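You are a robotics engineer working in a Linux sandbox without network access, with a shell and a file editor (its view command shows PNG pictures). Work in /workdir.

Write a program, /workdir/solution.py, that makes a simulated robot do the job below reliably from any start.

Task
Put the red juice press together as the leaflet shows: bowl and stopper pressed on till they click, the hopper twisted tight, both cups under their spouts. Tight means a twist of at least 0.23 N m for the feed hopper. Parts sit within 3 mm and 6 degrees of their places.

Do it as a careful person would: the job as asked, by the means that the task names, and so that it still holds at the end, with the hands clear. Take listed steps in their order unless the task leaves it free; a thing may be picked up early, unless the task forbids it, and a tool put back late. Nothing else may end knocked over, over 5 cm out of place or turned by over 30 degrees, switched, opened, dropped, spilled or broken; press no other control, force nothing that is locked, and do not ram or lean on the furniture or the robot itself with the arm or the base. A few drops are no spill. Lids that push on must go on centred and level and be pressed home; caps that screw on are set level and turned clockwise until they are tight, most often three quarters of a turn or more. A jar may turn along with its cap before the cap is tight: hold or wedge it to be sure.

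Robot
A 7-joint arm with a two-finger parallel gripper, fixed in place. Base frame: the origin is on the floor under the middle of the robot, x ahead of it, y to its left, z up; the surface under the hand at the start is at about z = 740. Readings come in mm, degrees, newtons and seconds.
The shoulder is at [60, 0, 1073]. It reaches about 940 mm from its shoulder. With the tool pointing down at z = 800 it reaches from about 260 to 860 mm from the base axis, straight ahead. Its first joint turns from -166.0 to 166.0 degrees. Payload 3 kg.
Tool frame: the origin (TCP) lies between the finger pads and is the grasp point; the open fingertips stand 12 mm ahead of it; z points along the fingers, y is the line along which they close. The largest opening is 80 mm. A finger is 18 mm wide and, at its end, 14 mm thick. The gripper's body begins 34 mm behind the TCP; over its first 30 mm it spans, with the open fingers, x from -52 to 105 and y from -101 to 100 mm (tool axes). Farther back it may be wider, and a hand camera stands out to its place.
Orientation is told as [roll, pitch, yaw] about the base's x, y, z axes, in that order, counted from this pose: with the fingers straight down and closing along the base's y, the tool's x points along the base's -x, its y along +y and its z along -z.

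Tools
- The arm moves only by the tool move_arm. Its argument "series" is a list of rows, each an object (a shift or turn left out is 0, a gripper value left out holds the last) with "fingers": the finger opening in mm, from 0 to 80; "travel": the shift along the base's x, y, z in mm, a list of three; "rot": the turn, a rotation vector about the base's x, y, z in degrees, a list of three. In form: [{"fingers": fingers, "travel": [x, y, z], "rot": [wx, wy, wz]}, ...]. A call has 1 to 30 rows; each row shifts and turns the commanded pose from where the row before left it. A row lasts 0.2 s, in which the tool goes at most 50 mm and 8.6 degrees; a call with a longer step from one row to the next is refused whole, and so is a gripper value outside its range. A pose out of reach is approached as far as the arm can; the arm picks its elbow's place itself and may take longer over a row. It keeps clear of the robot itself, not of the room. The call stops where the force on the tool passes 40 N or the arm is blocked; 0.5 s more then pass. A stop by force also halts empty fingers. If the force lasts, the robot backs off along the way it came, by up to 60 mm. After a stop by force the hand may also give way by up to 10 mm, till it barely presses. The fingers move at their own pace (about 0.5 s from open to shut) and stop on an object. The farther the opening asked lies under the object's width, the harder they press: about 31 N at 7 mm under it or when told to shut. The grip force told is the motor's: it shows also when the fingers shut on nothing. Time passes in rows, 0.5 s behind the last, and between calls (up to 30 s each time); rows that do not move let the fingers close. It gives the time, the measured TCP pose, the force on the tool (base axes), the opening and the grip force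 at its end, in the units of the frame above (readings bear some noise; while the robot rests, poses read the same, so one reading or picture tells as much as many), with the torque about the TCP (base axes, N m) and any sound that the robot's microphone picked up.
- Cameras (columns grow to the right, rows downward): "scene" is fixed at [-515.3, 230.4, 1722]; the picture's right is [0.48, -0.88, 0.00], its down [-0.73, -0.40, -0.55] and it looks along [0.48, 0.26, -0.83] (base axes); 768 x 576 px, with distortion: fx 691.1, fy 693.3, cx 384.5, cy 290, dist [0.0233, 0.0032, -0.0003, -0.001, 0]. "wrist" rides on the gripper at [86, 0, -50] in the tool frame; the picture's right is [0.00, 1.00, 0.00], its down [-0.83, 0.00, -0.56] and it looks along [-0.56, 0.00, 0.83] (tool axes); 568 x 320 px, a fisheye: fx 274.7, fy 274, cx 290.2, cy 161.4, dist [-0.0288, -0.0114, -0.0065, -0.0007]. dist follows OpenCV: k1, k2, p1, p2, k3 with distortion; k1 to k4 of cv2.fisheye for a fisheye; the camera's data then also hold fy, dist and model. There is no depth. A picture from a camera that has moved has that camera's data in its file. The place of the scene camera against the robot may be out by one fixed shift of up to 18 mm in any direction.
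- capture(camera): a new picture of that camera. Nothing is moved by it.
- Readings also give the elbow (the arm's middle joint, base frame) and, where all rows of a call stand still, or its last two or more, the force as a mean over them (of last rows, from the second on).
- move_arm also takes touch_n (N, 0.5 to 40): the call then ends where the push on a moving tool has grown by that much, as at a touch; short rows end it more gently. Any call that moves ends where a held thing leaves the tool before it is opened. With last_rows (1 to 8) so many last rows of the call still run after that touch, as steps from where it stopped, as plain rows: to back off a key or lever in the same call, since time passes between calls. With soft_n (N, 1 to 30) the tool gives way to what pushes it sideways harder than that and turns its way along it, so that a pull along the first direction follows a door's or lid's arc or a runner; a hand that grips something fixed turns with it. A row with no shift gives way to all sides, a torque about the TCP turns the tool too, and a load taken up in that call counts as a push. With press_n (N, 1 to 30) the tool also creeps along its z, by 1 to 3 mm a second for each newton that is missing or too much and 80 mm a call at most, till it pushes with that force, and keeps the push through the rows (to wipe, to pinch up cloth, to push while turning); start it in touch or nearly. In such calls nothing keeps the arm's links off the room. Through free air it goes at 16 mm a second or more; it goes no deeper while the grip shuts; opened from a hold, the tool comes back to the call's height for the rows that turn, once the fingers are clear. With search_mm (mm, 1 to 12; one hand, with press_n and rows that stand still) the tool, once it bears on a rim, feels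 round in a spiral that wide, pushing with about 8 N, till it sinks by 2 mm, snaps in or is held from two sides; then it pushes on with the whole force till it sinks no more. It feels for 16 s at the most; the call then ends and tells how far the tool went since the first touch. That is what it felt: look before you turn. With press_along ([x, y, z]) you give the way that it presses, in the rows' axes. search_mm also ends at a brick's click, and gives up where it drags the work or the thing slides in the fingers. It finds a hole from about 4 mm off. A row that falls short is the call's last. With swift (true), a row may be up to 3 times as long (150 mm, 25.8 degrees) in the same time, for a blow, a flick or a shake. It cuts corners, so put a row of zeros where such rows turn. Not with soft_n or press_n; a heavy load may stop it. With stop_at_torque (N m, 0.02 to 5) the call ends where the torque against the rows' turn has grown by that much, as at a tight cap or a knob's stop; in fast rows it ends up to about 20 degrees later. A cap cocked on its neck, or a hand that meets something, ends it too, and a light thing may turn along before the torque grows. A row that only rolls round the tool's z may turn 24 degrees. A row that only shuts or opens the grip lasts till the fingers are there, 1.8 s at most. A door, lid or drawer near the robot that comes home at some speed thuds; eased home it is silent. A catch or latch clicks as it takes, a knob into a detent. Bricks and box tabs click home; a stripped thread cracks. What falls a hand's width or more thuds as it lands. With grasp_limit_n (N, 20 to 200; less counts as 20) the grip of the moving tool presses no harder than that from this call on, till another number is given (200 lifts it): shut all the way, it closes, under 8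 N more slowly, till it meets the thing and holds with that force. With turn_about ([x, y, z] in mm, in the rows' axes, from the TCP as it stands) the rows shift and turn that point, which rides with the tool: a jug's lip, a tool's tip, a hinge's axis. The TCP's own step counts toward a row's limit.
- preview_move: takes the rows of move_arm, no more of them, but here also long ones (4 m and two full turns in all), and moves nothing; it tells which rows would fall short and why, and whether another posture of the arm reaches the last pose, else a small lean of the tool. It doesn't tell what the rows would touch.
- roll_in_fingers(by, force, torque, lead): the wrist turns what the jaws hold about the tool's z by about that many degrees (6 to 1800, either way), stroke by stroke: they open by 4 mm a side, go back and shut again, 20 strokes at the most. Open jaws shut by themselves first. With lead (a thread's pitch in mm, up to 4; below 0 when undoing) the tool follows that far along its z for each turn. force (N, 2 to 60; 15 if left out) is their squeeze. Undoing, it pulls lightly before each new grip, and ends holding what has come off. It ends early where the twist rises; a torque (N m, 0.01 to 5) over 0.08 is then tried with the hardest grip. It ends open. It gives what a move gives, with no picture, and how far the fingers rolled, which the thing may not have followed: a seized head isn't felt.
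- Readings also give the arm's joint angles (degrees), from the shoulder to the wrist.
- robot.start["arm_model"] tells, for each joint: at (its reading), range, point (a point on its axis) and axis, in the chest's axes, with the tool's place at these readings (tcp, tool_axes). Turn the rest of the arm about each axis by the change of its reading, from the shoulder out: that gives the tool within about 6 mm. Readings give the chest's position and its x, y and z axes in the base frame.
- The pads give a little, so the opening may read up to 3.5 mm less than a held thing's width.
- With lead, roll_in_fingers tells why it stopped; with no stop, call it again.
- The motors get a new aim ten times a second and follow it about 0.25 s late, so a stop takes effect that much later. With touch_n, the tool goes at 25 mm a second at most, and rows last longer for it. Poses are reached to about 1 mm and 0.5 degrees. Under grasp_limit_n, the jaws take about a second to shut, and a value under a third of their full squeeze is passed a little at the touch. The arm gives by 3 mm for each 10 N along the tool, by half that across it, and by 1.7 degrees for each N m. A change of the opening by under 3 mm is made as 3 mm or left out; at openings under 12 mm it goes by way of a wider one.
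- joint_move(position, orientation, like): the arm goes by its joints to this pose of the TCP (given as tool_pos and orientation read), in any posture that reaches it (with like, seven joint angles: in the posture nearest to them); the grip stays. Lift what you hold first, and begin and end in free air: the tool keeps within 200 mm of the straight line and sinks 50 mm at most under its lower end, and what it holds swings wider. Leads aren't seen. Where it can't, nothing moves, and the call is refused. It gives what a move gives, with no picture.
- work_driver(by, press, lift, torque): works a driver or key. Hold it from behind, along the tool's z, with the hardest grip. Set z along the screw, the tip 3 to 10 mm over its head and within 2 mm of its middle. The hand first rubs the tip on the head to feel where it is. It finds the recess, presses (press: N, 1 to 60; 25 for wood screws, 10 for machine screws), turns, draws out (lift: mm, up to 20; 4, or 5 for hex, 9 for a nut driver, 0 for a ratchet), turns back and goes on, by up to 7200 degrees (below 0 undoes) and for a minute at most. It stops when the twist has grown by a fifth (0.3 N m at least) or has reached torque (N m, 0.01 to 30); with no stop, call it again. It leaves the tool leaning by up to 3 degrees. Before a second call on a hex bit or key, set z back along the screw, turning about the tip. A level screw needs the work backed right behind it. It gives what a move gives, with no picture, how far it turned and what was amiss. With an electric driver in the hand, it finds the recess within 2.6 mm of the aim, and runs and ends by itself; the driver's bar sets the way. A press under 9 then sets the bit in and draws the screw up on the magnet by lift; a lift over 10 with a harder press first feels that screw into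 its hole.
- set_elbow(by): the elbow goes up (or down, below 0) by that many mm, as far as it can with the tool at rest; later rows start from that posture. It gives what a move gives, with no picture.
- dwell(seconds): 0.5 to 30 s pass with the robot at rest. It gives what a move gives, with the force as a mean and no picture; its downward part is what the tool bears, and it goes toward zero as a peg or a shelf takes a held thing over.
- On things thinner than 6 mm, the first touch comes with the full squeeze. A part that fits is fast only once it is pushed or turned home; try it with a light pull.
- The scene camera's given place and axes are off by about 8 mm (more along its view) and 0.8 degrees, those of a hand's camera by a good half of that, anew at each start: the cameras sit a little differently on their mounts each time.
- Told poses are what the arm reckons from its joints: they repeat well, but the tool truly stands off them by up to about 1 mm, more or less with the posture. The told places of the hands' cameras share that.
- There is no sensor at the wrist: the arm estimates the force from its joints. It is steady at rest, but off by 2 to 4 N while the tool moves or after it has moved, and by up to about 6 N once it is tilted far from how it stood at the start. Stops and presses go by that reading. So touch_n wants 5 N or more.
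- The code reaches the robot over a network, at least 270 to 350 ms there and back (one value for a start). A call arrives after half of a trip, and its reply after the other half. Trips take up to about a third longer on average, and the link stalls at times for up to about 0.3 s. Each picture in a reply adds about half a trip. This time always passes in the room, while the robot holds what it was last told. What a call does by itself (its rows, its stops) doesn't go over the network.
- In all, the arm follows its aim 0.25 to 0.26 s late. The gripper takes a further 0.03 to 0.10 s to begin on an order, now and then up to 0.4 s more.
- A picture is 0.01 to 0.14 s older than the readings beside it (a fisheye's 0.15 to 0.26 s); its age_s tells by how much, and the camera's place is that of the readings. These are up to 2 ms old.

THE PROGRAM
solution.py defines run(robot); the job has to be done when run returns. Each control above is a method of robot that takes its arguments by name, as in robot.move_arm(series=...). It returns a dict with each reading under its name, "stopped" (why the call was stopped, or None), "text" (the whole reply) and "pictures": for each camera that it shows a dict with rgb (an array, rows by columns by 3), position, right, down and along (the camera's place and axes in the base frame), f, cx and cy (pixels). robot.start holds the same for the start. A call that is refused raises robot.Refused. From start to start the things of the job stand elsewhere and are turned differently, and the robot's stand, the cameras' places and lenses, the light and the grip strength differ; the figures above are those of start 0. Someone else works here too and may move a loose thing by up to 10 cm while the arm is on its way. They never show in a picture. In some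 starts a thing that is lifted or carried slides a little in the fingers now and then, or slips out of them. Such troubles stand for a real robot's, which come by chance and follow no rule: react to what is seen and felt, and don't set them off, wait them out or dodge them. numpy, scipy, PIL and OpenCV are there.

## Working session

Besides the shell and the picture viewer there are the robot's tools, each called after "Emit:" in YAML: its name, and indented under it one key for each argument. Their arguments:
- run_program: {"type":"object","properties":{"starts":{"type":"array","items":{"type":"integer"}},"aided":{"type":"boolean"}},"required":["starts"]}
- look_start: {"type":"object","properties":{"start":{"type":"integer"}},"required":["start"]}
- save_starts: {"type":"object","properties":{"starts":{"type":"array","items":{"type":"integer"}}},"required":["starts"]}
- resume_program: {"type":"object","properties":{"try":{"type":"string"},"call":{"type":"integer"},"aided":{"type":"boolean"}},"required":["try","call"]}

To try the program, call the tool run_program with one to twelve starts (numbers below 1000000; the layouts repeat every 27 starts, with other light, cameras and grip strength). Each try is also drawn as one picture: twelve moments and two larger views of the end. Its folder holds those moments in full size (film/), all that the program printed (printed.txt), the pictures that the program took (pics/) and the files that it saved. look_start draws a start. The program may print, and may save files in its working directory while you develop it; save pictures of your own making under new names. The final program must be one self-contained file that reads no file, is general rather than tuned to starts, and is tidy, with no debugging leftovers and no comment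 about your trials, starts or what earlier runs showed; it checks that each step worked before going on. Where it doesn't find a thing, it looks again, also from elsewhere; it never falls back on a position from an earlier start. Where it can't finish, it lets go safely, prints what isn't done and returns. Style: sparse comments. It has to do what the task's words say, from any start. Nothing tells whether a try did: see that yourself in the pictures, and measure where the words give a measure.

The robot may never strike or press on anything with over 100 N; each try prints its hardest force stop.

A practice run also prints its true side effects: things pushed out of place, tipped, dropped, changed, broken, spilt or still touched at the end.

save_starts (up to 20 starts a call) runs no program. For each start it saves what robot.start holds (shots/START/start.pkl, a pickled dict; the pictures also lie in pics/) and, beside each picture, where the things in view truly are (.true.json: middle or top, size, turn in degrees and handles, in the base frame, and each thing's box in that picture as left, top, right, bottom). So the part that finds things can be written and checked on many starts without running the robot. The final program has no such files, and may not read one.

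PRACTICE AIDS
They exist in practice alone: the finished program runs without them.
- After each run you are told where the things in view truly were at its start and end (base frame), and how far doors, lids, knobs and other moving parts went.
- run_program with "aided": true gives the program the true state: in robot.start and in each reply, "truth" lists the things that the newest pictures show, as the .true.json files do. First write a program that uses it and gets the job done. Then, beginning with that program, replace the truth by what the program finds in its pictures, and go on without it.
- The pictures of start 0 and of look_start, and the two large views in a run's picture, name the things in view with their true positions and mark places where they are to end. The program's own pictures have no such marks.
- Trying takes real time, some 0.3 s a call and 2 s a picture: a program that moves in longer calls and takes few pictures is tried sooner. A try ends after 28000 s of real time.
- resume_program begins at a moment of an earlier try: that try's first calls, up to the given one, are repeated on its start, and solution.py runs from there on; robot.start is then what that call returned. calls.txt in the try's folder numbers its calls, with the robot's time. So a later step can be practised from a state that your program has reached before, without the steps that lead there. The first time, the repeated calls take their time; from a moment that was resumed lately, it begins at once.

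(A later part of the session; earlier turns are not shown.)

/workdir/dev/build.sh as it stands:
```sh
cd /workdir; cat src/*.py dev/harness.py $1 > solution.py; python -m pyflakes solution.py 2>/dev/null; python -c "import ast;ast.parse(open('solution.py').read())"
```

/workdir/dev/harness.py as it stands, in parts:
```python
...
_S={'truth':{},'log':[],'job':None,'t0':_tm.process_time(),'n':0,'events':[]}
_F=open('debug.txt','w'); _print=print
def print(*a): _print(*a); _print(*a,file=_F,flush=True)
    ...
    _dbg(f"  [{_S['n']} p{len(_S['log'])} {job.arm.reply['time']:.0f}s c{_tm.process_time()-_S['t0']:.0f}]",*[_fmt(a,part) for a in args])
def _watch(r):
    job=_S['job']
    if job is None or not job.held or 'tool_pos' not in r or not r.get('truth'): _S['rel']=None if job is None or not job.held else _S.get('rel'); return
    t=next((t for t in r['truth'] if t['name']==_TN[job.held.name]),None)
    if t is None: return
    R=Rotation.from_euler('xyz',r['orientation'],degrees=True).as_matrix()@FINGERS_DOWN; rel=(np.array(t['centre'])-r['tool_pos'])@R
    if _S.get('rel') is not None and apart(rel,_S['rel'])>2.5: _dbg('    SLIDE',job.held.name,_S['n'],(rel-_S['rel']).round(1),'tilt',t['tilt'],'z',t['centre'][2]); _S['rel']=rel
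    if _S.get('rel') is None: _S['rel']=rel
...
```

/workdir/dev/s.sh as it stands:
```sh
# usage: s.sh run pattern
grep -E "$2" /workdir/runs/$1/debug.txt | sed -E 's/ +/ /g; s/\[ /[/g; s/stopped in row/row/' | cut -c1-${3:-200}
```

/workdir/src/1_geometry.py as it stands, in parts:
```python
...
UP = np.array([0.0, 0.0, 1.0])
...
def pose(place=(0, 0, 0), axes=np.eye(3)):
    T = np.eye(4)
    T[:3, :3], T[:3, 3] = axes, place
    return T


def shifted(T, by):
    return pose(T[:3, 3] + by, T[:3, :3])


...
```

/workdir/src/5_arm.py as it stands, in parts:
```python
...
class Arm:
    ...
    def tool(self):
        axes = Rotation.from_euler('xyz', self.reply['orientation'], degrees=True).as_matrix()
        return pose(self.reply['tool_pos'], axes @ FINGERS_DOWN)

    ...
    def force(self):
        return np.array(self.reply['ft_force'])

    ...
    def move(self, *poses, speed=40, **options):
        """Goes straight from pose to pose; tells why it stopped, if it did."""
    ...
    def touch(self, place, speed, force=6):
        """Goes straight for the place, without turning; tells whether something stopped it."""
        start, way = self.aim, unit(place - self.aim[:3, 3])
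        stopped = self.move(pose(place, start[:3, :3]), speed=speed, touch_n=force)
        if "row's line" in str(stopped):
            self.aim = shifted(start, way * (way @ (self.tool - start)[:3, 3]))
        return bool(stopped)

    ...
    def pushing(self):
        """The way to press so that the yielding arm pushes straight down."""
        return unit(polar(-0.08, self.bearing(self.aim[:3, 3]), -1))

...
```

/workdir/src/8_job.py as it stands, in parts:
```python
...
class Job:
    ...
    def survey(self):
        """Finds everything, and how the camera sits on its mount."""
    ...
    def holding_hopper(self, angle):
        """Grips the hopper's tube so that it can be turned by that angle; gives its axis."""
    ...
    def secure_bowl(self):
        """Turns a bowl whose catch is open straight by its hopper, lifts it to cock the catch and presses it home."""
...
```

```bash
cd /workdir && python - <<'EOF'
p='/workdir/dev/harness.py'; s=open(p).read()
s=s.replace("""                _watch(r)
""","""                _watch(r)
                if 'tool_pos' in r:
                    tr={t['name']:t for t in r.get('truth',[]) or []}
                    _print(_S['n'],name,{k:v for k,v in kw.items() if k!='series'},np.round(np.sum([w.get('travel',[0,0,0]) for w in kw['series']],0),1) if 'series' in kw else '',f"t{r['time']:.1f}",r['tool_pos'],r['orientation'],'F',r['ft_force'],r['torque'],'o',r['opening'],*[f"{k[-6:]} {tr[k]['centre']} {tr[k]['yaw']}/{tr[k]['tilt']}" for k in ('juicing bowl','feed hopper','spout stopper') if k in tr],r.get('heard') or '',file=_T,flush=True)
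""")
s=s.replace("_F=open('debug.txt','w');","_F=open('debug.txt','w'); _T=open('trace.txt','w');")
open(p,'w').write(s)
EOF
python dev/mkresume.py 042_start62 "bowl bowl" 0; cat >> dev/resume.py <<'EOF'
def _assemble(self):
    self.survey(); self.arm.popped=True
    for i in range(2): self.secure_bowl(); print(self.bowl_is_fast)
Job.assemble=_assemble
EOF
sh dev/build.sh dev/resume.py
```

```text
  [577 p128 1060s c108] bowl bowl <[444.9 567.9 838.1] [ 0.  -0.  49.7] err[ 0.3  0.8 -1.9] tilt 0/0
```

Emit:
resume_program:
  try: "042_start62"
  call: 577
  aided: true

```text
start 62: the program ran to its end; ended at 1192 s after 85 calls; force stops 2, the hardest at 40 N; side effects: none; picture: runs/043_start62/film.png
truly, at the start (base frame, mm): juicer motor middle [465.0, 550.0, 804.0], turned 50.0 degrees; juice cup middle [81.0, 583.0, 781.0], turned -29.0 degrees; pulp cup middle [384.0, 284.0, 780.0], turned 52.0 degrees; wiper cage middle [48.0, 764.0, 782.0], turned 159.0 degrees; strainer basket middle [672.0, 217.0, 785.0], turned -135.0 degrees; auger middle [555.0, 361.0, 784.0], turned 172.0 degrees; pusher middle [638.0, 414.0, 788.0], turned -46.0 degrees; juicing bowl middle [303.0, 779.0, 789.0], turned -156.0 degrees; feed hopper middle [763.0, 356.0, 785.0], turned 91.0 degrees; spout stopper middle [214.0, 609.0, 759.0], turned 55.0 degrees; teal draining board middle [199.0, 725.0, 744.0], turned -42.0 degrees
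truly, at the end (base frame, mm): juicer motor middle [465.0, 550.0, 804.0], turned 50.0 degrees; juice cup middle [464.0, 463.0, 788.0], turned -132.0 degrees; strainer basket middle [444.0, 568.0, 880.0], turned 148.0 degrees; pusher middle [214.0, 610.0, 788.0], turned 19.0 degrees; juicing bowl middle [454.0, 560.0, 879.0], turned 50.0 degrees; feed hopper middle [445.0, 567.0, 948.0], turned -118.0 degrees; spout stopper middle [459.0, 489.0, 867.0], turned -118.0 degrees; juicer leaflet middle [498.0, 920.0, 873.0], turned -37.0 degrees; teal draining board middle [199.0, 725.0, 744.0], turned -42.0 degrees; white draining board middle [628.0, 294.0, 744.0], turned -46.0 degrees
False
False
Not done: bowl, pusher
```

```bash
cd /workdir && sed -n '14,48p' runs/043_start62/trace.txt | cut -c1-260; sed -n '515,526p' runs/042_start62/calls.txt
```

```text
24 move_arm {} [0 0 0] t1097.0 [444.6, 567.6, 966.5] [0.0, 0.0, 95.4] F [0.1, 0.4, 1.6] [-0.04, 0.24, 0.07] o 48.1 g bowl [453.0, 560.0, 881.0] 50.0/0 hopper [444.0, 567.0, 950.0] -118.0/0 topper [459.0, 489.0, 869.0] -118.0/0 
25 move_arm {} [0 0 0] t1098.1 [444.6, 567.6, 966.5] [0.0, 0.0, 95.4] F [0.1, 0.1, 1.4] [0.0, 0.24, 0.06] o 48.1 g bowl [453.0, 560.0, 881.0] 50.0/0 hopper [444.0, 567.0, 950.0] -118.0/0 topper [459.0, 489.0, 869.0] -118.0/0 
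26 move_arm {} [0 0 0] t1099.5 [444.6, 567.6, 966.5] [0.0, 0.0, 95.4] F [0.2, 0.5, 1.4] [-0.04, 0.26, 0.06] o 48.0 g bowl [453.0, 560.0, 881.0] 50.0/0 hopper [444.0, 567.0, 950.0] -118.0/0 topper [459.0, 489.0, 869.0] -118.0/0 
27 move_arm {} [0. 0. 9.] t1101.1 [445.0, 567.1, 972.9] [0.0, 0.0, 95.4] F [-0.3, 0.5, -6.8] [0.0, 0.16, -0.08] o 48.0 g bowl [454.0, 560.0, 887.0] 50.0/0 hopper [445.0, 567.0, 956.0] -118.0/0 topper [459.0, 489.0, 875.0] -118.0/0 
28 move_arm {'touch_n': 9} [  0.   0. -10.] t1103.4 [445.0, 567.4, 966.5] [0.0, 0.1, 95.4] F [-0.1, 0.3, 1.8] [-0.07, 0.3, 0.04] o 48.0 g bowl [454.0, 560.0, 881.0] 50.0/0 hopper [445.0, 568.0, 950.0] -118.0/0 topper [459.0, 489.0, 869.0] -118.0/0 
29 move_arm {} [0.  0.  0.2] t1104.5 [445.0, 567.4, 966.5] [0.0, 0.0, 95.4] F [0.2, 0.9, 3.1] [-0.04, 0.28, 0.03] o 48.0 g bowl [454.0, 560.0, 880.0] 50.0/0 hopper [445.0, 567.0, 950.0] -118.0/0 topper [459.0, 489.0, 869.0] -118.0/0 
30 move_arm {} [0 0 0] t1105.8 [444.9, 567.1, 966.0] [0.0, 0.0, 95.4] F [1.0, 1.3, 0.5] [-0.02, 0.29, 0.02] o 80.0 g bowl [454.0, 560.0, 881.0] 50.0/0 hopper [445.0, 567.0, 950.0] -118.0/0 topper [459.0, 489.0, 869.0] -118.0/0 
31 move_arm {} [ 0.  0. 50.] t1107.7 [444.4, 567.2, 1016.4] [0.0, 0.0, 95.4] F [0.3, 0.8, -2.7] [-0.11, 0.25, -0.09] o 80.0 g bowl [454.0, 560.0, 881.0] 50.0/0 hopper [445.0, 567.0, 950.0] -118.0/0 topper [459.0, 489.0, 869.0] -118.0/0 
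32 move_arm {} [0 0 0] t1109.1 [444.4, 567.3, 1016.2] [0.0, 0.0, 95.4] F [0.2, 0.8, -2.9] [-0.1, 0.25, -0.08] o 43.9 g bowl [454.0, 560.0, 881.0] 50.0/0 hopper [445.0, 567.0, 950.0] -118.0/0 topper [459.0, 489.0, 869.0] -118.0/0 
34 move_arm {} [ 0.  0. 25.] t1110.9 [444.1, 567.6, 1040.9] [0.0, 0.1, 95.4] F [0.5, 0.4, -1.6] [-0.08, 0.3, -0.12] o 43.9 g bowl [454.0, 560.0, 881.0] 50.0/0 hopper [445.0, 567.0, 950.0] -118.0/0 topper [459.0, 489.0, 869.0] -118.0/0 
35 move_arm {} [ -0.1   0.3 -15.6] t1114.1 [444.5, 567.5, 1025.0] [-0.1, 0.1, 0.0] F [0.2, 2.0, -0.1] [-0.23, 0.26, 0.0] o 43.9 g bowl [454.0, 560.0, 881.0] 50.0/0 hopper [445.0, 567.0, 950.0] -118.0/0 topper [459.0, 489.0, 869.0] -118.0/0 
36 move_arm {'touch_n': 6} [  0.2   0.  -34.7] t1117.3 [445.3, 567.4, 999.3] [-0.1, 0.1, 0.2] F [-0.7, 1.7, 1.7] [-0.2, 0.22, -0.01] o 43.9 g bowl [454.0, 560.0, 881.0] 50.0/0 hopper [445.0, 567.0, 950.0] -118.0/0 topper [459.0, 489.0, 869.0] -118.0/0 
37 move_arm {} [-0.1 -0.2 -3. ] t1118.6 [445.3, 567.2, 999.1] [0.1, 0.0, 0.2] F [-0.4, 2.7, 5.2] [-0.19, 0.25, -0.02] o 43.9 g bowl [454.0, 560.0, 880.0] 50.0/0 hopper [445.0, 567.0, 950.0] -118.0/0 topper [459.0, 489.0, 869.0] -118.0/0 
38 move_arm {} [-0.1 -0.2 -3. ] t1119.8 [445.0, 567.1, 999.1] [0.1, -0.1, 0.2] F [0.6, 2.9, 9.5] [-0.23, 0.21, -0.05] o 43.9 g bowl [454.0, 560.0, 880.0] 50.0/0 hopper [445.0, 567.0, 950.0] -118.0/0 topper [459.0, 489.0, 869.0] -118.0/0 
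39 move_arm {} [-0.1 -0.2 -3. ] t1121.1 [445.1, 567.1, 999.0] [0.1, -0.1, 0.2] F [-0.3, 2.0, 14.3] [-0.35, 0.26, -0.02] o 43.9 g bowl [454.0, 560.0, 880.0] 50.0/0 hopper [445.0, 567.0, 950.0] -118.0/0 topper [459.0, 489.0, 868.0] -118.0/0 
40 move_arm {} [-0.1 -0.2 -3. ] t1122.9 [444.3, 566.4, 997.9] [0.0, 0.0, 0.2] F [-0.4, 1.3, 0.2] [-0.15, 0.31, -0.08] o 43.9 g bowl [454.0, 560.0, 879.0] 50.0/0 hopper [445.0, 567.0, 948.0] -118.0/0 topper [459.0, 489.0, 867.0] -118.0/0 
41 move_arm {} [0.5 1.1 0.5] t1124.0 [445.3, 568.2, 997.9] [0.0, -0.1, 0.2] F [-0.5, 0.8, -0.4] [-0.1, 0.17, -0.12] o 43.9 g bowl [454.0, 560.0, 879.0] 50.0/0 hopper [445.0, 567.0, 948.0] -118.0/0 topper [459.0, 489.0, 867.0] -118.0/0 
42 move_arm {} [ 0.   0.  27.2] t1125.5 [445.7, 568.4, 1025.6] [0.0, -0.1, 0.2] F [-0.9, 1.6, -1.2] [-0.24, 0.11, -0.14] o 43.9 g bowl [454.0, 560.0, 879.0] 50.0/0 hopper [445.0, 567.0, 948.0] -118.0/0 topper [459.0, 489.0, 867.0] -118.0/0 
44 move_arm {} [-68.3  46.3  -7.3] t1128.2 [377.4, 614.1, 1018.0] [0.1, -0.1, -34.2] F [1.1, -0.1, 0.0] [0.04, 0.26, -0.02] o 43.9 g bowl [454.0, 560.0, 879.0] 50.0/0 hopper [445.0, 567.0, 948.0] -118.0/0 topper [459.0, 489.0, 867.0] -118.0/0 
47 move_arm {} [  -4.  -152.5  -25.7] t1132.6 [374.1, 461.8, 992.7] [-0.3, -14.0, 56.2] F [0.1, 1.2, 0.1] [-0.21, 0.25, -0.11] o 43.9 g bowl [454.0, 560.0, 879.0] 50.0/0 hopper [445.0, 567.0, 948.0] -118.0/0 topper [459.0, 489.0, 867.0] -118.0/0 
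50 move_arm {} [139.7  59.6  25.8] t1137.0 [514.0, 521.9, 1018.2] [0.4, 0.1, 146.1] F [-0.9, 1.5, -0.2] [-0.14, 0.09, -0.06] o 43.9 g bowl [454.0, 560.0, 879.0] 50.0/0 hopper [445.0, 567.0, 948.0] -118.0/0 topper [459.0, 489.0, 867.0] -118.0/0 
53 move_arm {} [-22.4 114.3   0.1] t1141.4 [490.9, 635.5, 1018.2] [0.2, 0.0, -124.1] F [0.3, -0.1, -1.6] [-0.04, 0.14, -0.15] o 43.9 g bowl [454.0, 560.0, 879.0] 50.0/0 hopper [445.0, 567.0, 948.0] -118.0/0 topper [459.0, 489.0, 867.0] -118.0/0 
55 move_arm {} [0 0 0] t1144.5 [491.0, 635.4, 1018.3] [0.1, 0.0, -124.4] F [0.2, 0.1, -1.6] [-0.04, 0.14, -0.13] o 80.0 g bowl [454.0, 560.0, 879.0] 50.0/0 hopper [445.0, 567.0, 948.0] -118.0/0 topper [459.0, 489.0, 867.0] -118.0/0 
57 move_arm {} [-46.1 -67.9  23.2] t1149.9 [444.7, 567.7, 1042.3] [-0.1, 0.0, 95.3] F [0.9, 1.6, -1.1] [-0.11, 0.38, -0.09] o 80.0 g bowl [454.0, 560.0, 879.0] 50.0/0 hopper [445.0, 567.0, 948.0] -118.0/0 topper [459.0, 489.0, 867.0] -118.0/0 
58 move_arm {'touch_n': 8} [  0.1   0.  -25.4] t1151.9 [445.0, 567.9, 1016.7] [-0.1, 0.0, 95.4] F [0.1, 0.8, 0.4] [-0.13, 0.26, 0.03] o 80.0 g bowl [454.0, 560.0, 879.0] 50.0/0 hopper [445.0, 567.0, 948.0] -118.0/0 topper [459.0, 489.0, 867.0] -118.0/0 
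60 move_arm {} [ 0.  -0.5 -5.1] t1153.5 [444.9, 566.9, 1011.0] [0.0, 0.0, 95.4] F [0.7, 1.5, 0.6] [-0.24, 0.28, -0.02] o 80.0 g bowl [454.0, 560.0, 879.0] 50.0/0 hopper [445.0, 567.0, 948.0] -118.0/0 topper [459.0, 489.0, 867.0] -118.0/0 
61 move_arm {'touch_n': 6} [  0.   0. -45.] t1156.4 [444.8, 567.1, 967.0] [0.0, 0.0, 95.4] F [1.0, 0.8, -0.1] [-0.11, 0.35, 0.01] o 80.0 g bowl [454.0, 560.0, 879.0] 50.0/0 hopper [445.0, 567.0, 948.0] -118.0/0 topper [459.0, 489.0, 867.0] -118.0/0 
62 move_arm {} [0 0 0] t1157.6 [444.8, 567.1, 966.7] [-0.1, 0.0, 96.0] F [0.9, 1.1, -0.2] [-0.13, 0.35, -0.02] o 55.9 g bowl [454.0, 560.0, 879.0] 50.0/0 hopper [445.0, 567.0, 948.0] -118.0/0 topper [459.0, 489.0, 867.0] -118.0/0 
63 move_arm {} [0 0 0] t1158.8 [444.7, 567.1, 966.7] [-0.1, 0.0, 96.0] F [0.8, 0.9, -0.2] [-0.13, 0.32, -0.01] o 52.0 g bowl [454.0, 560.0, 879.0] 50.0/0 hopper [445.0, 567.0, 948.0] -118.0/0 topper [459.0, 489.0, 867.0] -118.0/0 
64 move_arm {} [0 0 0] t1159.8 [444.7, 567.1, 966.7] [-0.1, 0.0, 96.0] F [0.7, 1.1, -0.2] [-0.15, 0.33, -0.02] o 49.0 g bowl [454.0, 560.0, 879.0] 50.0/0 hopper [445.0, 567.0, 948.0] -118.0/0 topper [459.0, 489.0, 867.0] -118.0/0 
65 move_arm {} [0 0 0] t1161.4 [445.0, 567.1, 966.7] [0.0, 0.0, 96.0] F [1.6, 1.4, 0.0] [-0.19, 0.35, -0.02] o 48.0 g bowl [454.0, 560.0, 879.0] 50.0/0 hopper [445.0, 567.0, 948.0] -118.0/0 topper [459.0, 489.0, 867.0] -118.0/0 
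66 move_arm {} [0 0 0] t1162.5 [445.0, 567.1, 966.7] [0.0, 0.0, 96.0] F [1.8, 1.4, -0.1] [-0.14, 0.34, -0.02] o 48.0 g bowl [454.0, 560.0, 879.0] 50.0/0 hopper [445.0, 567.0, 948.0] -118.0/0 topper [459.0, 489.0, 867.0] -118.0/0 
67 move_arm {} [0 0 0] t1163.6 [445.0, 567.1, 966.7] [0.0, 0.0, 96.0] F [1.0, 1.2, -0.2] [-0.18, 0.28, -0.02] o 47.9 g bowl [454.0, 560.0, 879.0] 50.0/0 hopper [445.0, 567.0, 948.0] -118.0/0 topper [459.0, 489.0, 867.0] -118.0/0 
68 move_arm {} [0. 0. 9.] t1165.3 [444.7, 567.0, 973.5] [0.1, 0.0, 96.0] F [0.6, 1.2, -8.8] [-0.18, 0.23, -0.16] o 47.9 g bowl [453.0, 560.0, 886.0] 50.0/0 hopper [444.0, 567.0, 955.0] -118.0/0 topper [459.0, 488.0, 874.0] -118.0/0 
69 move_arm {'touch_n': 9} [  0.   0. -10.] t1167.6 [445.0, 567.2, 968.1] [0.0, 0.0, 96.0] F [-0.4, 0.5, 2.8] [-0.27, 0.24, -0.05] o 47.9 g bowl [454.0, 560.0, 880.0] 50.0/0 hopper [445.0, 568.0, 950.0] -118.0/0 topper [459.0, 489.0, 869.0] -118.0/0 
515 953.7 s capture
516 955.6 s move_arm
517 956.2 s preview_move
518 958.3 s move_arm
519 963.2 s move_arm
520 969.2 s move_arm
521 969.7 s capture
522 971.3 s move_arm
523 974.0 s move_arm
524 976.0 s move_arm
525 977.5 s move_arm
526 979.2 s move_arm
```

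```bash
cd /workdir && sh dev/s.sh 035_start54 "HEARD|STOP|inserted (bowl|hopper|stopper)|twisted|pressed|^[a-z]|\] bowl|\] hopper" 170 | head -50; grep -l "\] bowl bowl" runs/*/debug.txt; cat runs/043_start62/debug.txt | cut -c1-200 | tail -22
```

```text
 HEARD snap 160
 [160 p39 283s c42] pressed -1.50 [-1.3 -8.6 23.7] True
 [161 p39 284s c42] inserted bowl <[65.4 516. 836.4] [0.6 -0. 0.4] err[0.5 0.5 -1.7] tilt 1/0 yaw 0.4> 0.23
 STOP row 3: the held thing left the tool; the commanded pose is now the measured one 282
auger: it slipped out of the fingers
 [324 p75 576s c75] twisted <[64.6 515.8 935.3] [111.2 -0.6 -0.1]> [0.1 -0.6 7. ] [0.09, 0.04, -0.25] None
 STOP row 3: the torque grew by the amount asked; the commanded pose is now the measu 325
 [325 p75 578s c75] twisted <[64.7 515.8 932.3] [105.6 -0.7 -0.2]> [0. -1. 0.6] [0.25, 0.03, 0.13] row 3: the torque g
 [326 p75 580s c75] twisted <[64.6 514.6 920.5] [81.5 -0.6 0.1]> [-0.9 -1. 0.8] [0.22, -0.03, -0.05] None
 [370 p84 645s c80] inserted hopper <[65.4 514.7 913.2] [-0. -0.3 60.5] err[0.2 -0.4 -1.8] tilt 0/0> 3.02
 [387 p88 668s c82] hopper hopper <[66.1 515. 913.6] [-0. -0. 0.5] err[1.1 -0. -1.4] tilt 0/0> 0.77
 HEARD pop 390
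 [392 p88 682s c82] twisted <[65.2 515.2 962.4] [131.5 0. 0.3]> [-0.7 -2.3 7.8] [0.23, 0.07, 0.09] None
 [410 p92 708s c83] bowl bowl <[65. 514.4 835.4] [-0. -0. -0.4] err[-0.1 0.4 -2.6] tilt 0/0 yaw -0.4>
 [415 p93 717s c84] hopper hopper <[65.4 514.1 910.5] [-0. -0. 0.5] err[0.4 -0.9 -1.5] tilt 0/0> 0.72
 [433 p93 747s c84] pressed -1.61 [-0.2 -7.1 33.9] False
 [449 p97 767s c86] bowl bowl <[64.8 515. 835.2] [-0. 0. -0.6] err[0.7 -0. -2.8] tilt 0/0 yaw -0.6>
 [454 p98 776s c86] hopper hopper <[65. 514.6 910.5] [-0. 0. 0.4] err[1. -0.4 -1.5] tilt 0/0> 0.72
 [473 p98 807s c86] pressed -1.60 [0.2 -3.8 32.5] False
 [488 p102 826s c88] bowl bowl <[65.1 515. 835.3] [-0. 0. -0.5] err[0.9 -0. -2.7] tilt 0/0 yaw -0.5>
 [493 p103 834s c88] hopper hopper <[65.2 514.8 910.6] [-0. 0. 0.5] err[1.2 -1.2 -1.4] tilt 0/0> 0.72
 STOP row 2: the force on the tool passed its limit at 40 N (the readings are from af 509
 [509 p103 862s c89] pressed -1.50 [-0.6 -0.3 1.3] False
 [524 p107 880s c90] bowl bowl <[65. 515. 835.6] [-0. 0. -0.3] err[0.9 -0. -2.4] tilt 0/0 yaw -0.3>
 [529 p108 889s c91] hopper hopper <[64.9 514.8 910.5] [-0. 0. 0.5] err[0.9 -1.2 -1.5] tilt 0/0> 0.72
 STOP row 2: the force on the tool passed its limit at 40 N (the readings are from af 546
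 [546 p108 918s c91] pressed -1.40 [0.6 -1.3 1.1] False
 [561 p112 936s c93] bowl bowl <[64.6 515. 835.5] [-0. 0. -0.3] err[0.6 0. -2.5] tilt 0/0 yaw -0.3>
 [566 p113 946s c93] hopper hopper <[64.9 514.7 910.6] [-0. 0. 0.5] err[0.9 -1.3 -1.4] tilt 0/0> 0.71
 HEARD snap 583
 [583 p113 974s c93] pressed -1.31 [-1.1 -2.9 20.6] True
 [589 p114 985s c94] hopper hopper <[65.3 515.1 910.8] [-0. 0. 0.5] err[0.3 0.1 -1.2] tilt 0/0> 0.80
 STOP row 14: the torque grew by the amount asked; the commanded pose is now the meas 594
 [594 p114 998s c94] twisted <[65.5 515.4 965.1] [-155.5 0. -0.1]> [-1.1 -0.6 2.1] [0.07, -0.18, -0.23] row 14: the torque 
 STOP row 25: the torque grew by the amount asked; the commanded pose is now the meas 595
 [595 p114 1006s c94] twisted <[65.5 515.3 964.9] [-163.3 0. -0.1]> [-0.4 -1.2 1.6] [0.26, 0.02, -0.11] row 25: the torque 
 STOP row 4: the torque grew by the amount asked; the commanded pose is now the measu 596
 [596 p114 1008s c94] twisted <[65.5 515.3 964.9] [-163.3 0. -0.1]> [0.7 -2. 2.1] [0.32, 0.07, -0.11] row 4: the torque g
 STOP row 4: the held thing left the tool; the commanded pose is now the measured one 666
stopper: it slipped out of the fingers
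 HEARD snap 715
 [715 p138 1217s c114] pressed -1.20 [0.9 -7.7 20.3] True
 [716 p138 1218s c114] inserted stopper <[12.8 453.2 856.4] [0.1 -0. 15.5] err[-0.2 -0.8 -0.6] tilt 0/0> 1.44
runs/022_start26/debug.txt
runs/024_start36/debug.txt
runs/035_start54/debug.txt
runs/035_start71/debug.txt
runs/042_start61/debug.txt
runs/042_start62/debug.txt
runs/043_start62/debug.txt
  [13 p4 1078s c2] check motor <[444.8 567.5 739.6] [-0. -0. 50.] err[ 0.5  0.2 -0.4] tilt 0/0 yaw -0.0> 0.48
  [13 p4 1078s c3] bowl bowl <[445.  567.9 838.2] [-0.  -0.  49.6] err[ 0.3  0.7 -1.8] tilt 0/0 yaw -0.4>
  [18 p5 1087s c3] hopper hopper <[444.4 567.3 912.5] [-0. -0. 50.] err[ 0.4  0.3 -0.5] tilt 0/0> 0.72
  [26 p5 1100s c3] gripped 48.00 [0.2 0.5 1.4] [-0.04, 0.26, 0.06]
    STOP stopped in row 2: the force on the tool passed its limit at 40 N (the readings are from af 40
  [40 p5 1123s c3] pressed -1.40 [-0.4  1.3  0.2] False
False
  [54 p9 1141s c5] check motor <[444.9 567.7 739.5] [-0. -0. 50.] err[ 0.6  0.4 -0.5] tilt 0/0 yaw 0.0> 0.47
  [54 p9 1141s c5] bowl bowl <[445.5 568.1 837.2] [-0.  -0.  49.6] err[-0.1  1.  -0.8] tilt 0/0 yaw -0.4>
  [59 p10 1152s c6] hopper hopper <[445.2 567.1 911.5] [-0. -0. 50.] err[0.2 0.1 0.5] tilt 0/0> 0.72
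  [67 p10 1164s c6] gripped 47.90 [ 1.   1.2 -0.2] [-0.18, 0.28, -0.02]
    STOP stopped in row 2: the force on the tool passed its limit at 40 N (the readings are from af 82
  [82 p10 1188s c6] pressed -1.20 [-1.2  0.7  0.9] False
False
Not done: bowl, pusher
```

```bash
cd /workdir && ls runs | tail -22; for r in runs/03[6-9]* runs/040*; do echo "== $r"; cut -c1-170 $r/debug.txt | grep -v "check motor" | head -30; done 2>/dev/null | head -120
```

```text
029_start5
030_start5
031_start1
032_start1
033_start1
034_start1
035_start54
035_start56
035_start71
036_start54
037_start54
038_start56
039_start71
040_start71
041_start71
042_start61
042_start62
042_start64
042_start65
042_start83
042_start98
043_start62
== runs/036_start54
== runs/037_start54
== runs/038_start56
[510.8, 616.7, 856.2] [0.0, -0.3, 83.6] [-1.4 -2.2  3.4] [-0.05, 0.1, -0.05] 11.0 [([493.0, 636.0, 804.0], -139.0, 0)]
[507.2, 610.2, 856.2] [0.0, -0.5, 93.3] [11.  13.6 -0.5] [-0.29, 0.21, -0.17] 11.5 [([490.0, 630.0, 804.0], -139.0, 0)]
[501.3, 599.9, 856.2] [0.0, -0.3, 103.2] [9.5 7.8 0.4] [-0.37, 0.37, -0.19] 11.5 [([484.0, 622.0, 804.0], -141.0, 0)]
[496.0, 591.8, 856.2] [-0.1, -0.4, 113.5] [10.2 10.8  1.1] [-0.43, 0.14, -0.06] 11.0 [([479.0, 615.0, 804.0], -143.0, 0)]
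[489.5, 582.2, 856.4] [-0.1, -0.5, 123.5] [ 8.5  6.4 -0.1] [-0.24, 0.11, 0.12] 10.1 [([473.0, 606.0, 804.0], -146.0, 0)]
[481.8, 574.5, 856.3] [-0.2, -0.1, 133.2] [6.8 8.  1.2] [-0.35, 0.22, -0.23] 10.6 [([464.0, 599.0, 804.0], -144.0, 0)]
[475.1, 566.2, 856.2] [-0.1, -0.4, 143.1] [ 9.5 11.7 -0.1] [-0.17, 0.29, -0.34] 11.0 [([456.0, 590.0, 804.0], -143.0, 0)]
[468.8, 557.7, 856.3] [-0.1, -0.1, 153.0] [ 8.9 11.2  0.9] [-0.43, 0.22, -0.32] 11.5 [([448.0, 581.0, 804.0], -142.0, 0)]
[465.8, 554.8, 914.0] [-0.1, -0.1, 153.8] [ 0.1 -0.5 -0.7] [0.05, 0.19, -0.18] 35.5 [([448.0, 581.0, 804.0], -142.0, 0)]
Not done: juice cup, pulp cup, bowl, wiper cage, strainer, auger, hopper, pusher, stopper
== runs/039_start71
    ELBOW [-46.7, 38.7, 17.3, 95.2, -14.4, 48.4, 8.7] 7
    ELBOW [-47.9, 42.1, 21.8, 91.1, -37.1, 47.6, -95.3] 11
  [12 p3 688s c3] locate stopper <[ 666.8 -377.   761.4] [-0. -0.  0.] err[-1.2 -0.  -0.6] tilt 180/180> 0.75
stopper: the hand cannot take it where it is
    ELBOW [-41.3, 40.1, 13.6, 91.5, -29.7, 45.9, -99.2] 15
  [22 p6 703s c6] locate stopper <[ 666.8 -377.2  761.5] [-0. -0. -0.] err[-1.2 -0.2 -0.5] tilt 180/180> 0.88
stopper: the hand cannot take it where it is
  [31 p9 716s c9] locate stopper <[ 667.  -377.3  761.4] [-0. -0.  0.] err[-1.  -0.3 -0.6] tilt 180/180> 0.78
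stopper: the hand cannot take it where it is
  [40 p12 730s c13] locate stopper <[ 667.  -377.3  761.4] [-0. -0. -0.] err[-1.  -0.3 -0.6] tilt 180/180> 0.74
stopper: the hand cannot take it where it is
  [49 p15 744s c16] locate stopper <[ 667.  -377.1  761.5] [-0. -0. -0.] err[-1.  -0.1 -0.5] tilt 180/180> 0.83
stopper: the hand cannot take it where it is
  [58 p18 757s c19] locate stopper <[ 666.9 -377.3  761.4] [-0. -0. -0.] err[-1.1 -0.3 -0.6] tilt 180/180> 0.82
stopper: the hand cannot take it where it is
  [67 p21 770s c23] locate stopper <[ 667.1 -377.2  761.4] [-0. -0. -0.] err[-0.9 -0.2 -0.6] tilt 180/180> 0.82
stopper: the hand cannot take it where it is
  [76 p24 784s c26] locate stopper <[ 667.1 -377.4  761.4] [-0. -0.  0.] err[-0.9 -0.4 -0.6] tilt 180/180> 0.73
stopper: the hand cannot take it where it is
  [85 p27 798s c29] locate stopper <[ 667.  -377.2  761.3] [ 0. -0. -0.] err[-1.  -0.2 -0.7] tilt 180/180> 0.77
stopper: the hand cannot take it where it is
  [94 p30 811s c32] locate stopper <[ 667.  -377.2  761.4] [ 0. -0. -0.] err[-1.  -0.2 -0.6] tilt 180/180> 0.83
stopper: the hand cannot take it where it is
  [103 p33 824s c35] locate stopper <[ 667.  -377.1  761.3] [0. 0. 0.] err[-1.  -0.1 -0.7] tilt 180/180> 0.78
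stopper: the hand cannot take it where it is
  [112 p36 838s c39] locate stopper <[ 667.  -377.2  761.4] [-0. -0. -0.] err[-1.  -0.2 -0.6] tilt 180/180> 0.81
stopper: the hand cannot take it where it is
  [121 p39 851s c42] locate stopper <[ 666.9 -377.3  761.4] [-0. -0. -0.] err[-1.1 -0.3 -0.6] tilt 180/180> 0.93
stopper: the hand cannot take it where it is
  [130 p42 865s c45] locate stopper <[ 666.8 -377.1  761.4] [-0. -0. -0.] err[-1.2 -0.1 -0.6] tilt 180/180> 0.86
== runs/040_start71
    ELBOW [-45.8, 38.6, 16.2, 95.1, -13.4, 48.3, 8.0] 7
    ELBOW [-48.7, 42.5, 22.9, 90.8, -38.0, 48.2, -94.8] 11
  [12 p3 688s c3] locate stopper <[ 666.9 -377.3  761.4] [ 0. -0. -0.] err[-1.1 -0.3 -0.6] tilt 180/180> 0.74
stopper: the hand cannot take it where it is
    ELBOW [-41.0, 40.0, 13.2, 91.7, -29.4, 45.9, -99.2] 15
  [22 p6 703s c6] locate stopper <[ 667.  -377.3  761.4] [-0. -0. -0.] err[-1.  -0.3 -0.6] tilt 180/180> 0.85
stopper: the hand cannot take it where it is
  [31 p9 717s c10] locate stopper <[ 667.  -377.3  761.4] [-0. -0. -0.] err[-1.  -0.3 -0.6] tilt 180/180> 0.88
stopper: the hand cannot take it where it is
  [40 p12 730s c13] locate stopper <[ 666.9 -377.2  761.4] [ 0. -0.  0.] err[-1.1 -0.2 -0.6] tilt 180/180> 0.79
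stopper: the hand cannot take it where it is
  [49 p15 744s c17] locate stopper <[ 667.  -377.1  761.4] [-0. -0. -0.] err[-1.  -0.1 -0.6] tilt 180/180> 0.74
stopper: the hand cannot take it where it is
  [58 p18 758s c20] locate stopper <[ 666.9 -377.3  761.4] [-0. -0. -0.] err[-1.1 -0.3 -0.6] tilt 180/180> 0.81
stopper: the hand cannot take it where it is
  [67 p21 771s c24] locate stopper <[ 667.  -377.2  761.5] [ 0. -0. -0.] err[-1.  -0.2 -0.5] tilt 180/180> 0.76
stopper: the hand cannot take it where it is
  [76 p24 785s c27] locate stopper <[ 666.9 -377.2  761.5] [ 0. -0. -0.] err[-1.1 -0.2 -0.5] tilt 180/180> 0.73
stopper: the hand cannot take it where it is
  [85 p27 799s c31] locate stopper <[ 667.1 -377.3  761.5] [-0. -0. -0.] err[-0.9 -0.3 -0.5] tilt 180/180> 0.78
stopper: the hand cannot take it where it is
  [94 p30 813s c34] locate stopper <[ 667.2 -377.2  761.3] [ 0. -0. -0.] err[-0.8 -0.2 -0.7] tilt 180/180> 0.82
stopper: the hand cannot take it where it is
  [103 p33 826s c38] locate stopper <[ 667.  -377.1  761.4] [ 0. -0. -0.] err[-1.  -0.1 -0.6] tilt 180/180> 0.78
stopper: the hand cannot take it where it is
  [112 p36 840s c41] locate stopper <[ 667.1 -377.2  761.4] [ 0. -0.  0.] err[-0.9 -0.2 -0.6] tilt 180/180> 0.80
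stopper: the hand cannot take it where it is
  [121 p39 854s c45] locate stopper <[ 667.  -377.2  761.4] [ 0. -0. -0.] err[-1.  -0.2 -0.6] tilt 180/180> 0.84
stopper: the hand cannot take it where it is
  [130 p42 868s c48] locate stopper <[ 666.9 -377.5  761.5] [-0. -0.  0.] err[-1.1 -0.5 -0.5] tilt 180/180> 0.79
```

```bash
cd /workdir && for r in runs/036_start54 runs/037_start54; do echo "== $r"; ls $r; cut -c1-150 $r/printed.txt | head -45; done; sed -n '/development harness/,$p' runs/037_start54/solution.py | tail -32 | cut -c1-220
```

```text
== runs/036_start54
calls.txt
film
film.png
printed.txt
solution.py
[0.3, -0.1, -150.8] [-0.2, -1.6, -0.1]
[0, 0, 0] 56 [65.4, 514.8, 965.0] [-0.4, -1.6, -0.1] 56.0 0.1 None None [([65.0, 504.0, 879.0], 0), ([65.0, 515.0, 952.0], 0)]
[0, 0, 0] 52 [65.4, 514.8, 965.0] [-0.2, -1.7, -0.2] 52.0 0.0 None None [([65.0, 504.0, 879.0], 0), ([65.0, 515.0, 952.0], 0)]
[0, 0, 0] 49 [65.2, 515.1, 965.0] [-0.9, 1.3, 1.3] 49.2 0.9 None None [([65.0, 504.0, 879.0], 0), ([65.0, 515.0, 952.0], 0)]
[0, 0, 0] 46 [65.1, 515.2, 965.0] [0.0, -0.3, 1.4] 49.0 13.4 None None [([65.0, 504.0, 879.0], 0), ([65.0, 515.0, 952.0], 0)]
[0, 0, 0] 43 [65.1, 515.2, 965.0] [0.1, -0.4, 1.4] 48.8 26.9 None None [([65.0, 504.0, 879.0], 0), ([65.0, 515.0, 952.0], 0)]
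[0, 0, 0] 0 [65.1, 515.2, 965.0] [0.3, -0.5, 1.4] 48.8 34.1 None None [([65.0, 504.0, 879.0], 0), ([65.0, 515.0, 952.0], 0)]
[0, 0, 2] None [65.2, 515.3, 966.5] [0.7, -0.7, -0.6] 48.8 33.8 None None [([65.0, 504.0, 879.0], 0), ([65.0, 515.0, 954.0], 0)]
[0, 0, 2] None [64.7, 515.1, 968.6] [1.3, -2.3, -1.0] 48.8 33.8 None None [([65.0, 504.0, 879.0], 0), ([65.0, 515.0, 955.0], 0)]
[0, 0, 2] None [65.1, 514.9, 970.8] [-0.2, -2.0, -0.3] 48.8 33.6 None None [([65.0, 504.0, 879.0], 0), ([65.0, 515.0, 957.0], 0)]
[0, 0, 2] None [65.1, 514.9, 972.7] [-1.2, -0.1, -0.3] 48.8 33.9 None None [([65.0, 504.0, 879.0], 0), ([65.0, 515.0, 960.0], 0)]
[0, 0, 2] None [65.3, 514.7, 974.8] [0.6, -2.1, 0.2] 48.8 33.5 None None [([65.0, 504.0, 879.0], 0), ([65.0, 515.0, 962.0], 0)]
[0, 0, 2] None [65.3, 514.6, 976.6] [0.5, -1.5, 0.3] 48.8 33.5 None None [([65.0, 504.0, 879.0], 0), ([65.0, 515.0, 963.0], 0)]
[0, 0, 2] None [65.1, 514.7, 978.9] [-1.1, -1.7, 0.0] 48.8 33.8 None None [([65.0, 504.0, 879.0], 0), ([65.0, 515.0, 965.0], 0)]
[0, 0, -2] None [65.5, 514.6, 977.3] [0.2, -1.6, -0.8] 48.8 33.6 None None [([65.0, 504.0, 879.0], 0), ([65.0, 515.0, 964.0], 0)]
[0, 0, -2] None [65.2, 514.5, 975.1] [-0.4, -0.9, -0.9] 48.8 34.5 None None [([65.0, 504.0, 879.0], 0), ([65.0, 515.0, 962.0], 0)]
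[0, 0, -2] None [65.3, 514.5, 973.3] [-1.0, -2.1, -1.4] 48.8 33.7 None None [([65.0, 504.0, 879.0], 0), ([65.0, 514.0, 960.0], 0)]
[0, 0, -2] None [65.3, 514.5, 970.8] [0.8, -0.9, 0.1] 48.8 33.9 None None [([65.0, 504.0, 879.0], 0), ([65.0, 514.0, 957.0], 0)]
[0, 0, -2] None [65.3, 514.7, 968.9] [0.1, -1.0, 0.0] 48.8 33.6 None None [([65.0, 504.0, 879.0], 0), ([65.0, 515.0, 955.0], 0)]
[0, 0, -2] None [65.0, 514.8, 967.0] [0.2, -0.6, 0.3] 48.8 33.8 None None [([65.0, 504.0, 879.0], 0), ([65.0, 515.0, 954.0], 0)]
[0, 0, -2] None [65.1, 514.8, 964.7] [-1.9, 0.0, -1.6] 48.8 34.2 pop None [([65.0, 503.0, 879.0], 0), ([65.0, 515.0, 952.0], 0)]
== runs/037_start54
calls.txt
film
film.png
printed.txt
solution.py
[65.8, 514.2, 964.9] [-0.9, -1.1, 1.1]
[0, 0, 5] [65.1, 514.1, 967.5] [-0.2, -2.4, -6.2] None None [([64.0, 503.0, 882.0], 0), ([64.0, 515.0, 951.0], 0)]
[0, 0, 2] [65.3, 513.9, 970.3] [0.4, -1.9, -5.7] None None [([64.0, 503.0, 885.0], 0), ([64.0, 515.0, 954.0], 0)]
[0, 0, 2] [65.5, 513.9, 972.6] [0.5, -1.1, -5.6] None None [([64.0, 503.0, 887.0], 0), ([64.0, 515.0, 957.0], 0)]
[0, 0, -2] [65.4, 513.7, 970.6] [1.0, -0.7, -5.4] None None [([64.0, 503.0, 885.0], 0), ([64.0, 515.0, 955.0], 0)]
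[0, 0, -2] [65.7, 514.1, 968.4] [-0.3, -2.2, -5.4] None None [([65.0, 503.0, 883.0], 0), ([65.0, 515.0, 952.0], 0)]
[0, 0, -2] [65.7, 514.1, 966.6] [-0.3, -1.3, -5.6] None None [([65.0, 503.0, 881.0], 0), ([65.0, 515.0, 951.0], 0)]
[0, 0, -2] [65.6, 514.3, 966.3] [-0.2, -2.0, 0.2] None None [([65.0, 503.0, 881.0], 0), ([65.0, 515.0, 950.0], 0)]
[0, 0, -2] [65.6, 514.4, 966.2] [-0.3, -2.5, 5.3] None None [([65.0, 503.0, 880.0], 0), ([65.0, 515.0, 950.0], 0)]
[0, 0, -2] [65.6, 514.6, 966.1] [-0.2, -3.9, 10.6] None None [([65.0, 504.0, 880.0], 0), ([65.0, 515.0, 950.0], 0)]
[0, 0, -2] [65.6, 515.3, 965.9] [-0.1, -4.7, 14.8] None None [([65.0, 504.0, 880.0], 0), ([65.0, 516.0, 950.0], 0)]
[0, 0, -2] [65.7, 515.7, 965.6] [-1.5, -3.0, 19.4] None None [([65.0, 504.0, 880.0], 0), ([65.0, 517.0, 950.0], 0)]
[0, 0, -2] [65.4, 515.7, 964.6] [-0.3, -5.9, 20.4] None None [([65.0, 505.0, 879.0], 0), ([65.0, 516.0, 949.0], 0)]
```

```bash
cd /workdir && python dev/mkresume.py 042_start62 "bowl bowl" 0; cat >> dev/resume.py <<'EOF'
def _tr(self):
    t=_S['truth']; return t['juicing bowl']['centre'],t['feed hopper']['centre']
def _assemble(self):
    self.survey(); arm=self.arm
    with self.holding_hopper(0) as axis:
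        base=arm.aim
        for lift in (9,9,16,16,25,25,34,34,9,5):
            arm.popped=False; s=arm.snaps
            arm.move(shifted(base,UP*lift),speed=3); f0=arm.force[2]; z=_tr(self)[0][2]; pop=arm.popped
            arm.touch(base[:3,3]-UP*2,1.5,9)
            out=[]
            for i in range(12):
                arm.move(shifted(arm.aim,arm.pushing()*1.5),speed=1); out.append(f'{arm.force[2]:.0f}/{arm.tool[2,3]:.1f}')
                if arm.snaps>s or arm.force[2]>27 or arm.reply['stopped']: break
            print('lift',lift,'z',z,f0,'pop',pop,'snap',arm.snaps-s,arm.popped,*out,arm.force,_tr(self))
            arm.move(base,speed=3)
Job.assemble=_assemble
EOF
sh dev/build.sh dev/resume.py
```

```text
  [577 p128 1060s c108] bowl bowl <[444.9 567.9 838.1] [ 0.  -0.  49.7] err[ 0.3  0.8 -1.9] tilt 0/0
```

Emit:
resume_program:
  try: "042_start62"
  call: 577
  aided: true

```text
start 62: the program ran to its end; ended at 1327 s after 168 calls; force stops 0; side effects: none; picture: runs/044_start62/film.png
truly, at the start (base frame, mm): juicer motor middle [465.0, 550.0, 804.0], turned 50.0 degrees; juice cup middle [81.0, 583.0, 781.0], turned -29.0 degrees; pulp cup middle [384.0, 284.0, 780.0], turned 52.0 degrees; wiper cage middle [48.0, 764.0, 782.0], turned 159.0 degrees; strainer basket middle [672.0, 217.0, 785.0], turned -135.0 degrees; auger middle [555.0, 361.0, 784.0], turned 172.0 degrees; pusher middle [638.0, 414.0, 788.0], turned -46.0 degrees; juicing bowl middle [303.0, 779.0, 789.0], turned -156.0 degrees; feed hopper middle [763.0, 356.0, 785.0], turned 91.0 degrees; spout stopper middle [214.0, 609.0, 759.0], turned 55.0 degrees; teal draining board middle [199.0, 725.0, 744.0], turned -42.0 degrees
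truly, at the end (base frame, mm): juicer motor middle [465.0, 550.0, 804.0], turned 50.0 degrees; juice cup middle [464.0, 464.0, 788.0], turned -132.0 degrees; pulp cup middle [552.0, 567.0, 788.0], turned 16.0 degrees; strainer basket middle [450.0, 571.0, 884.0], turned 147.0 degrees; pusher middle [214.0, 610.0, 788.0], turned 19.0 degrees; juicing bowl middle [462.0, 564.0, 883.0], turned 49.0 degrees; feed hopper middle [458.0, 574.0, 952.0], turned -119.0 degrees; spout stopper middle [465.0, 492.0, 873.0], turned -119.0 degrees; juicer leaflet middle [498.0, 920.0, 873.0], turned -37.0 degrees; teal draining board middle [199.0, 725.0, 744.0], turned -42.0 degrees
lift 9 z 888.0 -8.1 pop False snap 0 False -1/967.0 3/966.9 5/966.9 8/966.9 10/966.8 12/966.8 15/966.7 16/966.7 18/966.6 20/965.4 22/965.3 23/965.3 [-1.3 -4.  23. ] ([454.0, 560.0, 879.0], [445.0, 568.0, 948.0])
lift 9 z 890.0 -7.9 pop False snap 0 False 2/967.0 5/966.7 7/966.6 9/966.4 10/966.3 14/966.1 15/966.1 17/966.0 21/966.0 21/965.5 24/965.5 26/965.5 [-4.6 -7.2 25.6] ([454.0, 561.0, 879.0], [445.0, 568.0, 948.0])
lift 16 z 898.0 -8.1 pop False snap 0 False 2/967.6 4/967.0 6/966.8 8/966.5 10/966.5 12/966.5 14/966.4 17/966.4 19/966.4 21/966.3 24/966.3 25/966.2 [-5.8 -5.7 25.4] ([454.0, 561.0, 880.0], [446.0, 569.0, 949.0])
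lift 16 z 899.0 -8.6 pop False snap 0 False -0/968.3 1/967.7 3/967.5 4/967.4 8/967.3 9/967.1 11/967.2 15/967.2 16/967.0 18/967.0 21/967.0 23/966.9 [-4.3 -9.3 23.1] ([454.0, 561.0, 881.0], [446.0, 570.0, 950.0])
lift 25 z 908.0 -8.2 pop False snap 0 False -0/969.2 0/968.5 3/968.0 5/968.2 7/968.2 11/968.3 12/968.1 13/967.9 16/967.9 19/967.9 20/967.9 24/967.8 [-6.1 -9.8 23.5] ([455.0, 562.0, 881.0], [447.0, 572.0, 950.0])
lift 25 z 906.0 -7.8 pop False snap 0 False 0/969.4 3/969.3 6/969.1 7/968.2 9/968.2 11/968.1 13/968.1 15/968.1 18/968.0 20/967.9 22/967.9 25/967.8 [ -7.7 -11.3  25.2] ([455.0, 562.0, 882.0], [447.0, 573.0, 951.0])
lift 34 z 915.0 -8.0 pop False snap 0 False -0/970.2 3/970.2 5/970.1 9/970.1 10/970.0 12/970.1 16/970.0 16/970.0 19/969.9 20/969.9 22/969.9 24/969.7 [-0.5  1.1 24.2] ([457.0, 565.0, 884.0], [449.0, 576.0, 953.0])
lift 34 z 915.0 -8.9 pop False snap 0 False -2/970.4 3/970.3 5/970.3 8/970.3 10/970.2 12/970.2 14/970.2 16/970.3 17/970.3 20/970.3 21/970.3 25/970.3 [-0.7 -1.4 24.6] ([458.0, 564.0, 884.0], [450.0, 576.0, 953.0])
lift 9 z 890.0 -8.1 pop False snap 0 False -2/970.6 1/970.6 3/970.6 5/970.6 8/970.5 9/970.5 12/970.5 14/970.5 17/970.3 19/970.1 20/970.2 23/970.1 [-1.  -0.4 23. ] ([459.0, 565.0, 884.0], [451.0, 577.0, 953.0])
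lift 5 z 885.0 -8.8 pop False snap 0 False -2/970.3 1/970.3 3/970.3 7/970.3 8/970.3 10/970.3 14/970.2 15/970.2 18/970.1 20/970.0 21/970.1 22/970.1 [-1.7 -0.9 22.5] ([460.0, 565.0, 884.0], [452.0, 579.0, 953.0])
Not done: pusher
```

```bash
cd /workdir && python dev/mkresume.py 042_start62 "inserted bowl" 0; cat >> dev/resume.py <<'EOF'
def _tr(self):
    t=_S['truth']; return t['juicing bowl']['centre'],t['juicing bowl']['yaw']
def _assemble(self):
    self.survey(); arm=self.arm
    base=arm.aim
    for lift in (3,5,9,9,16,5):
        arm.popped=False; s=arm.snaps; out=[]
        for i in range(14):
            arm.move(shifted(arm.aim,UP*1.5),speed=1); out.append(f'{arm.force[2]:.0f}/{arm.tool[2,3]:.1f}'+'P'*arm.popped)
            if arm.tool[2,3]>base[2,3]+2: break
        print('  pull',*out)
        arm.move(shifted(base,UP*(lift+1)),speed=3); f0=arm.force[2]; z=_tr(self)[0][2]; pop=arm.popped
        arm.touch(base[:3,3]-UP*2,1.5,6)
        out=[]
        for i in range(14):
            arm.move(shifted(arm.aim,arm.pushing()*1.5),speed=1); out.append(f'{arm.force[2]:.0f}/{arm.tool[2,3]:.1f}')
            if arm.snaps>s or arm.force[2]>27 or arm.reply['stopped']: break
        print('lift',lift,'z',z,f0,'pop',pop,'snap',arm.snaps-s,arm.popped,*out,arm.force,_tr(self))
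        base=pose([*base[:2,3],arm.tool[2,3]+0.3],base[:3,:3]); arm.move(base,speed=3)
Job.assemble=_assemble
EOF
sh dev/build.sh dev/resume.py
```

```text
  [155 p39 280s c45] inserted bowl <[445.1 567.2 836.5] [ 0.2 -0.4 50.2] err[-0.7 -0.  -1.5] tilt 0/
```

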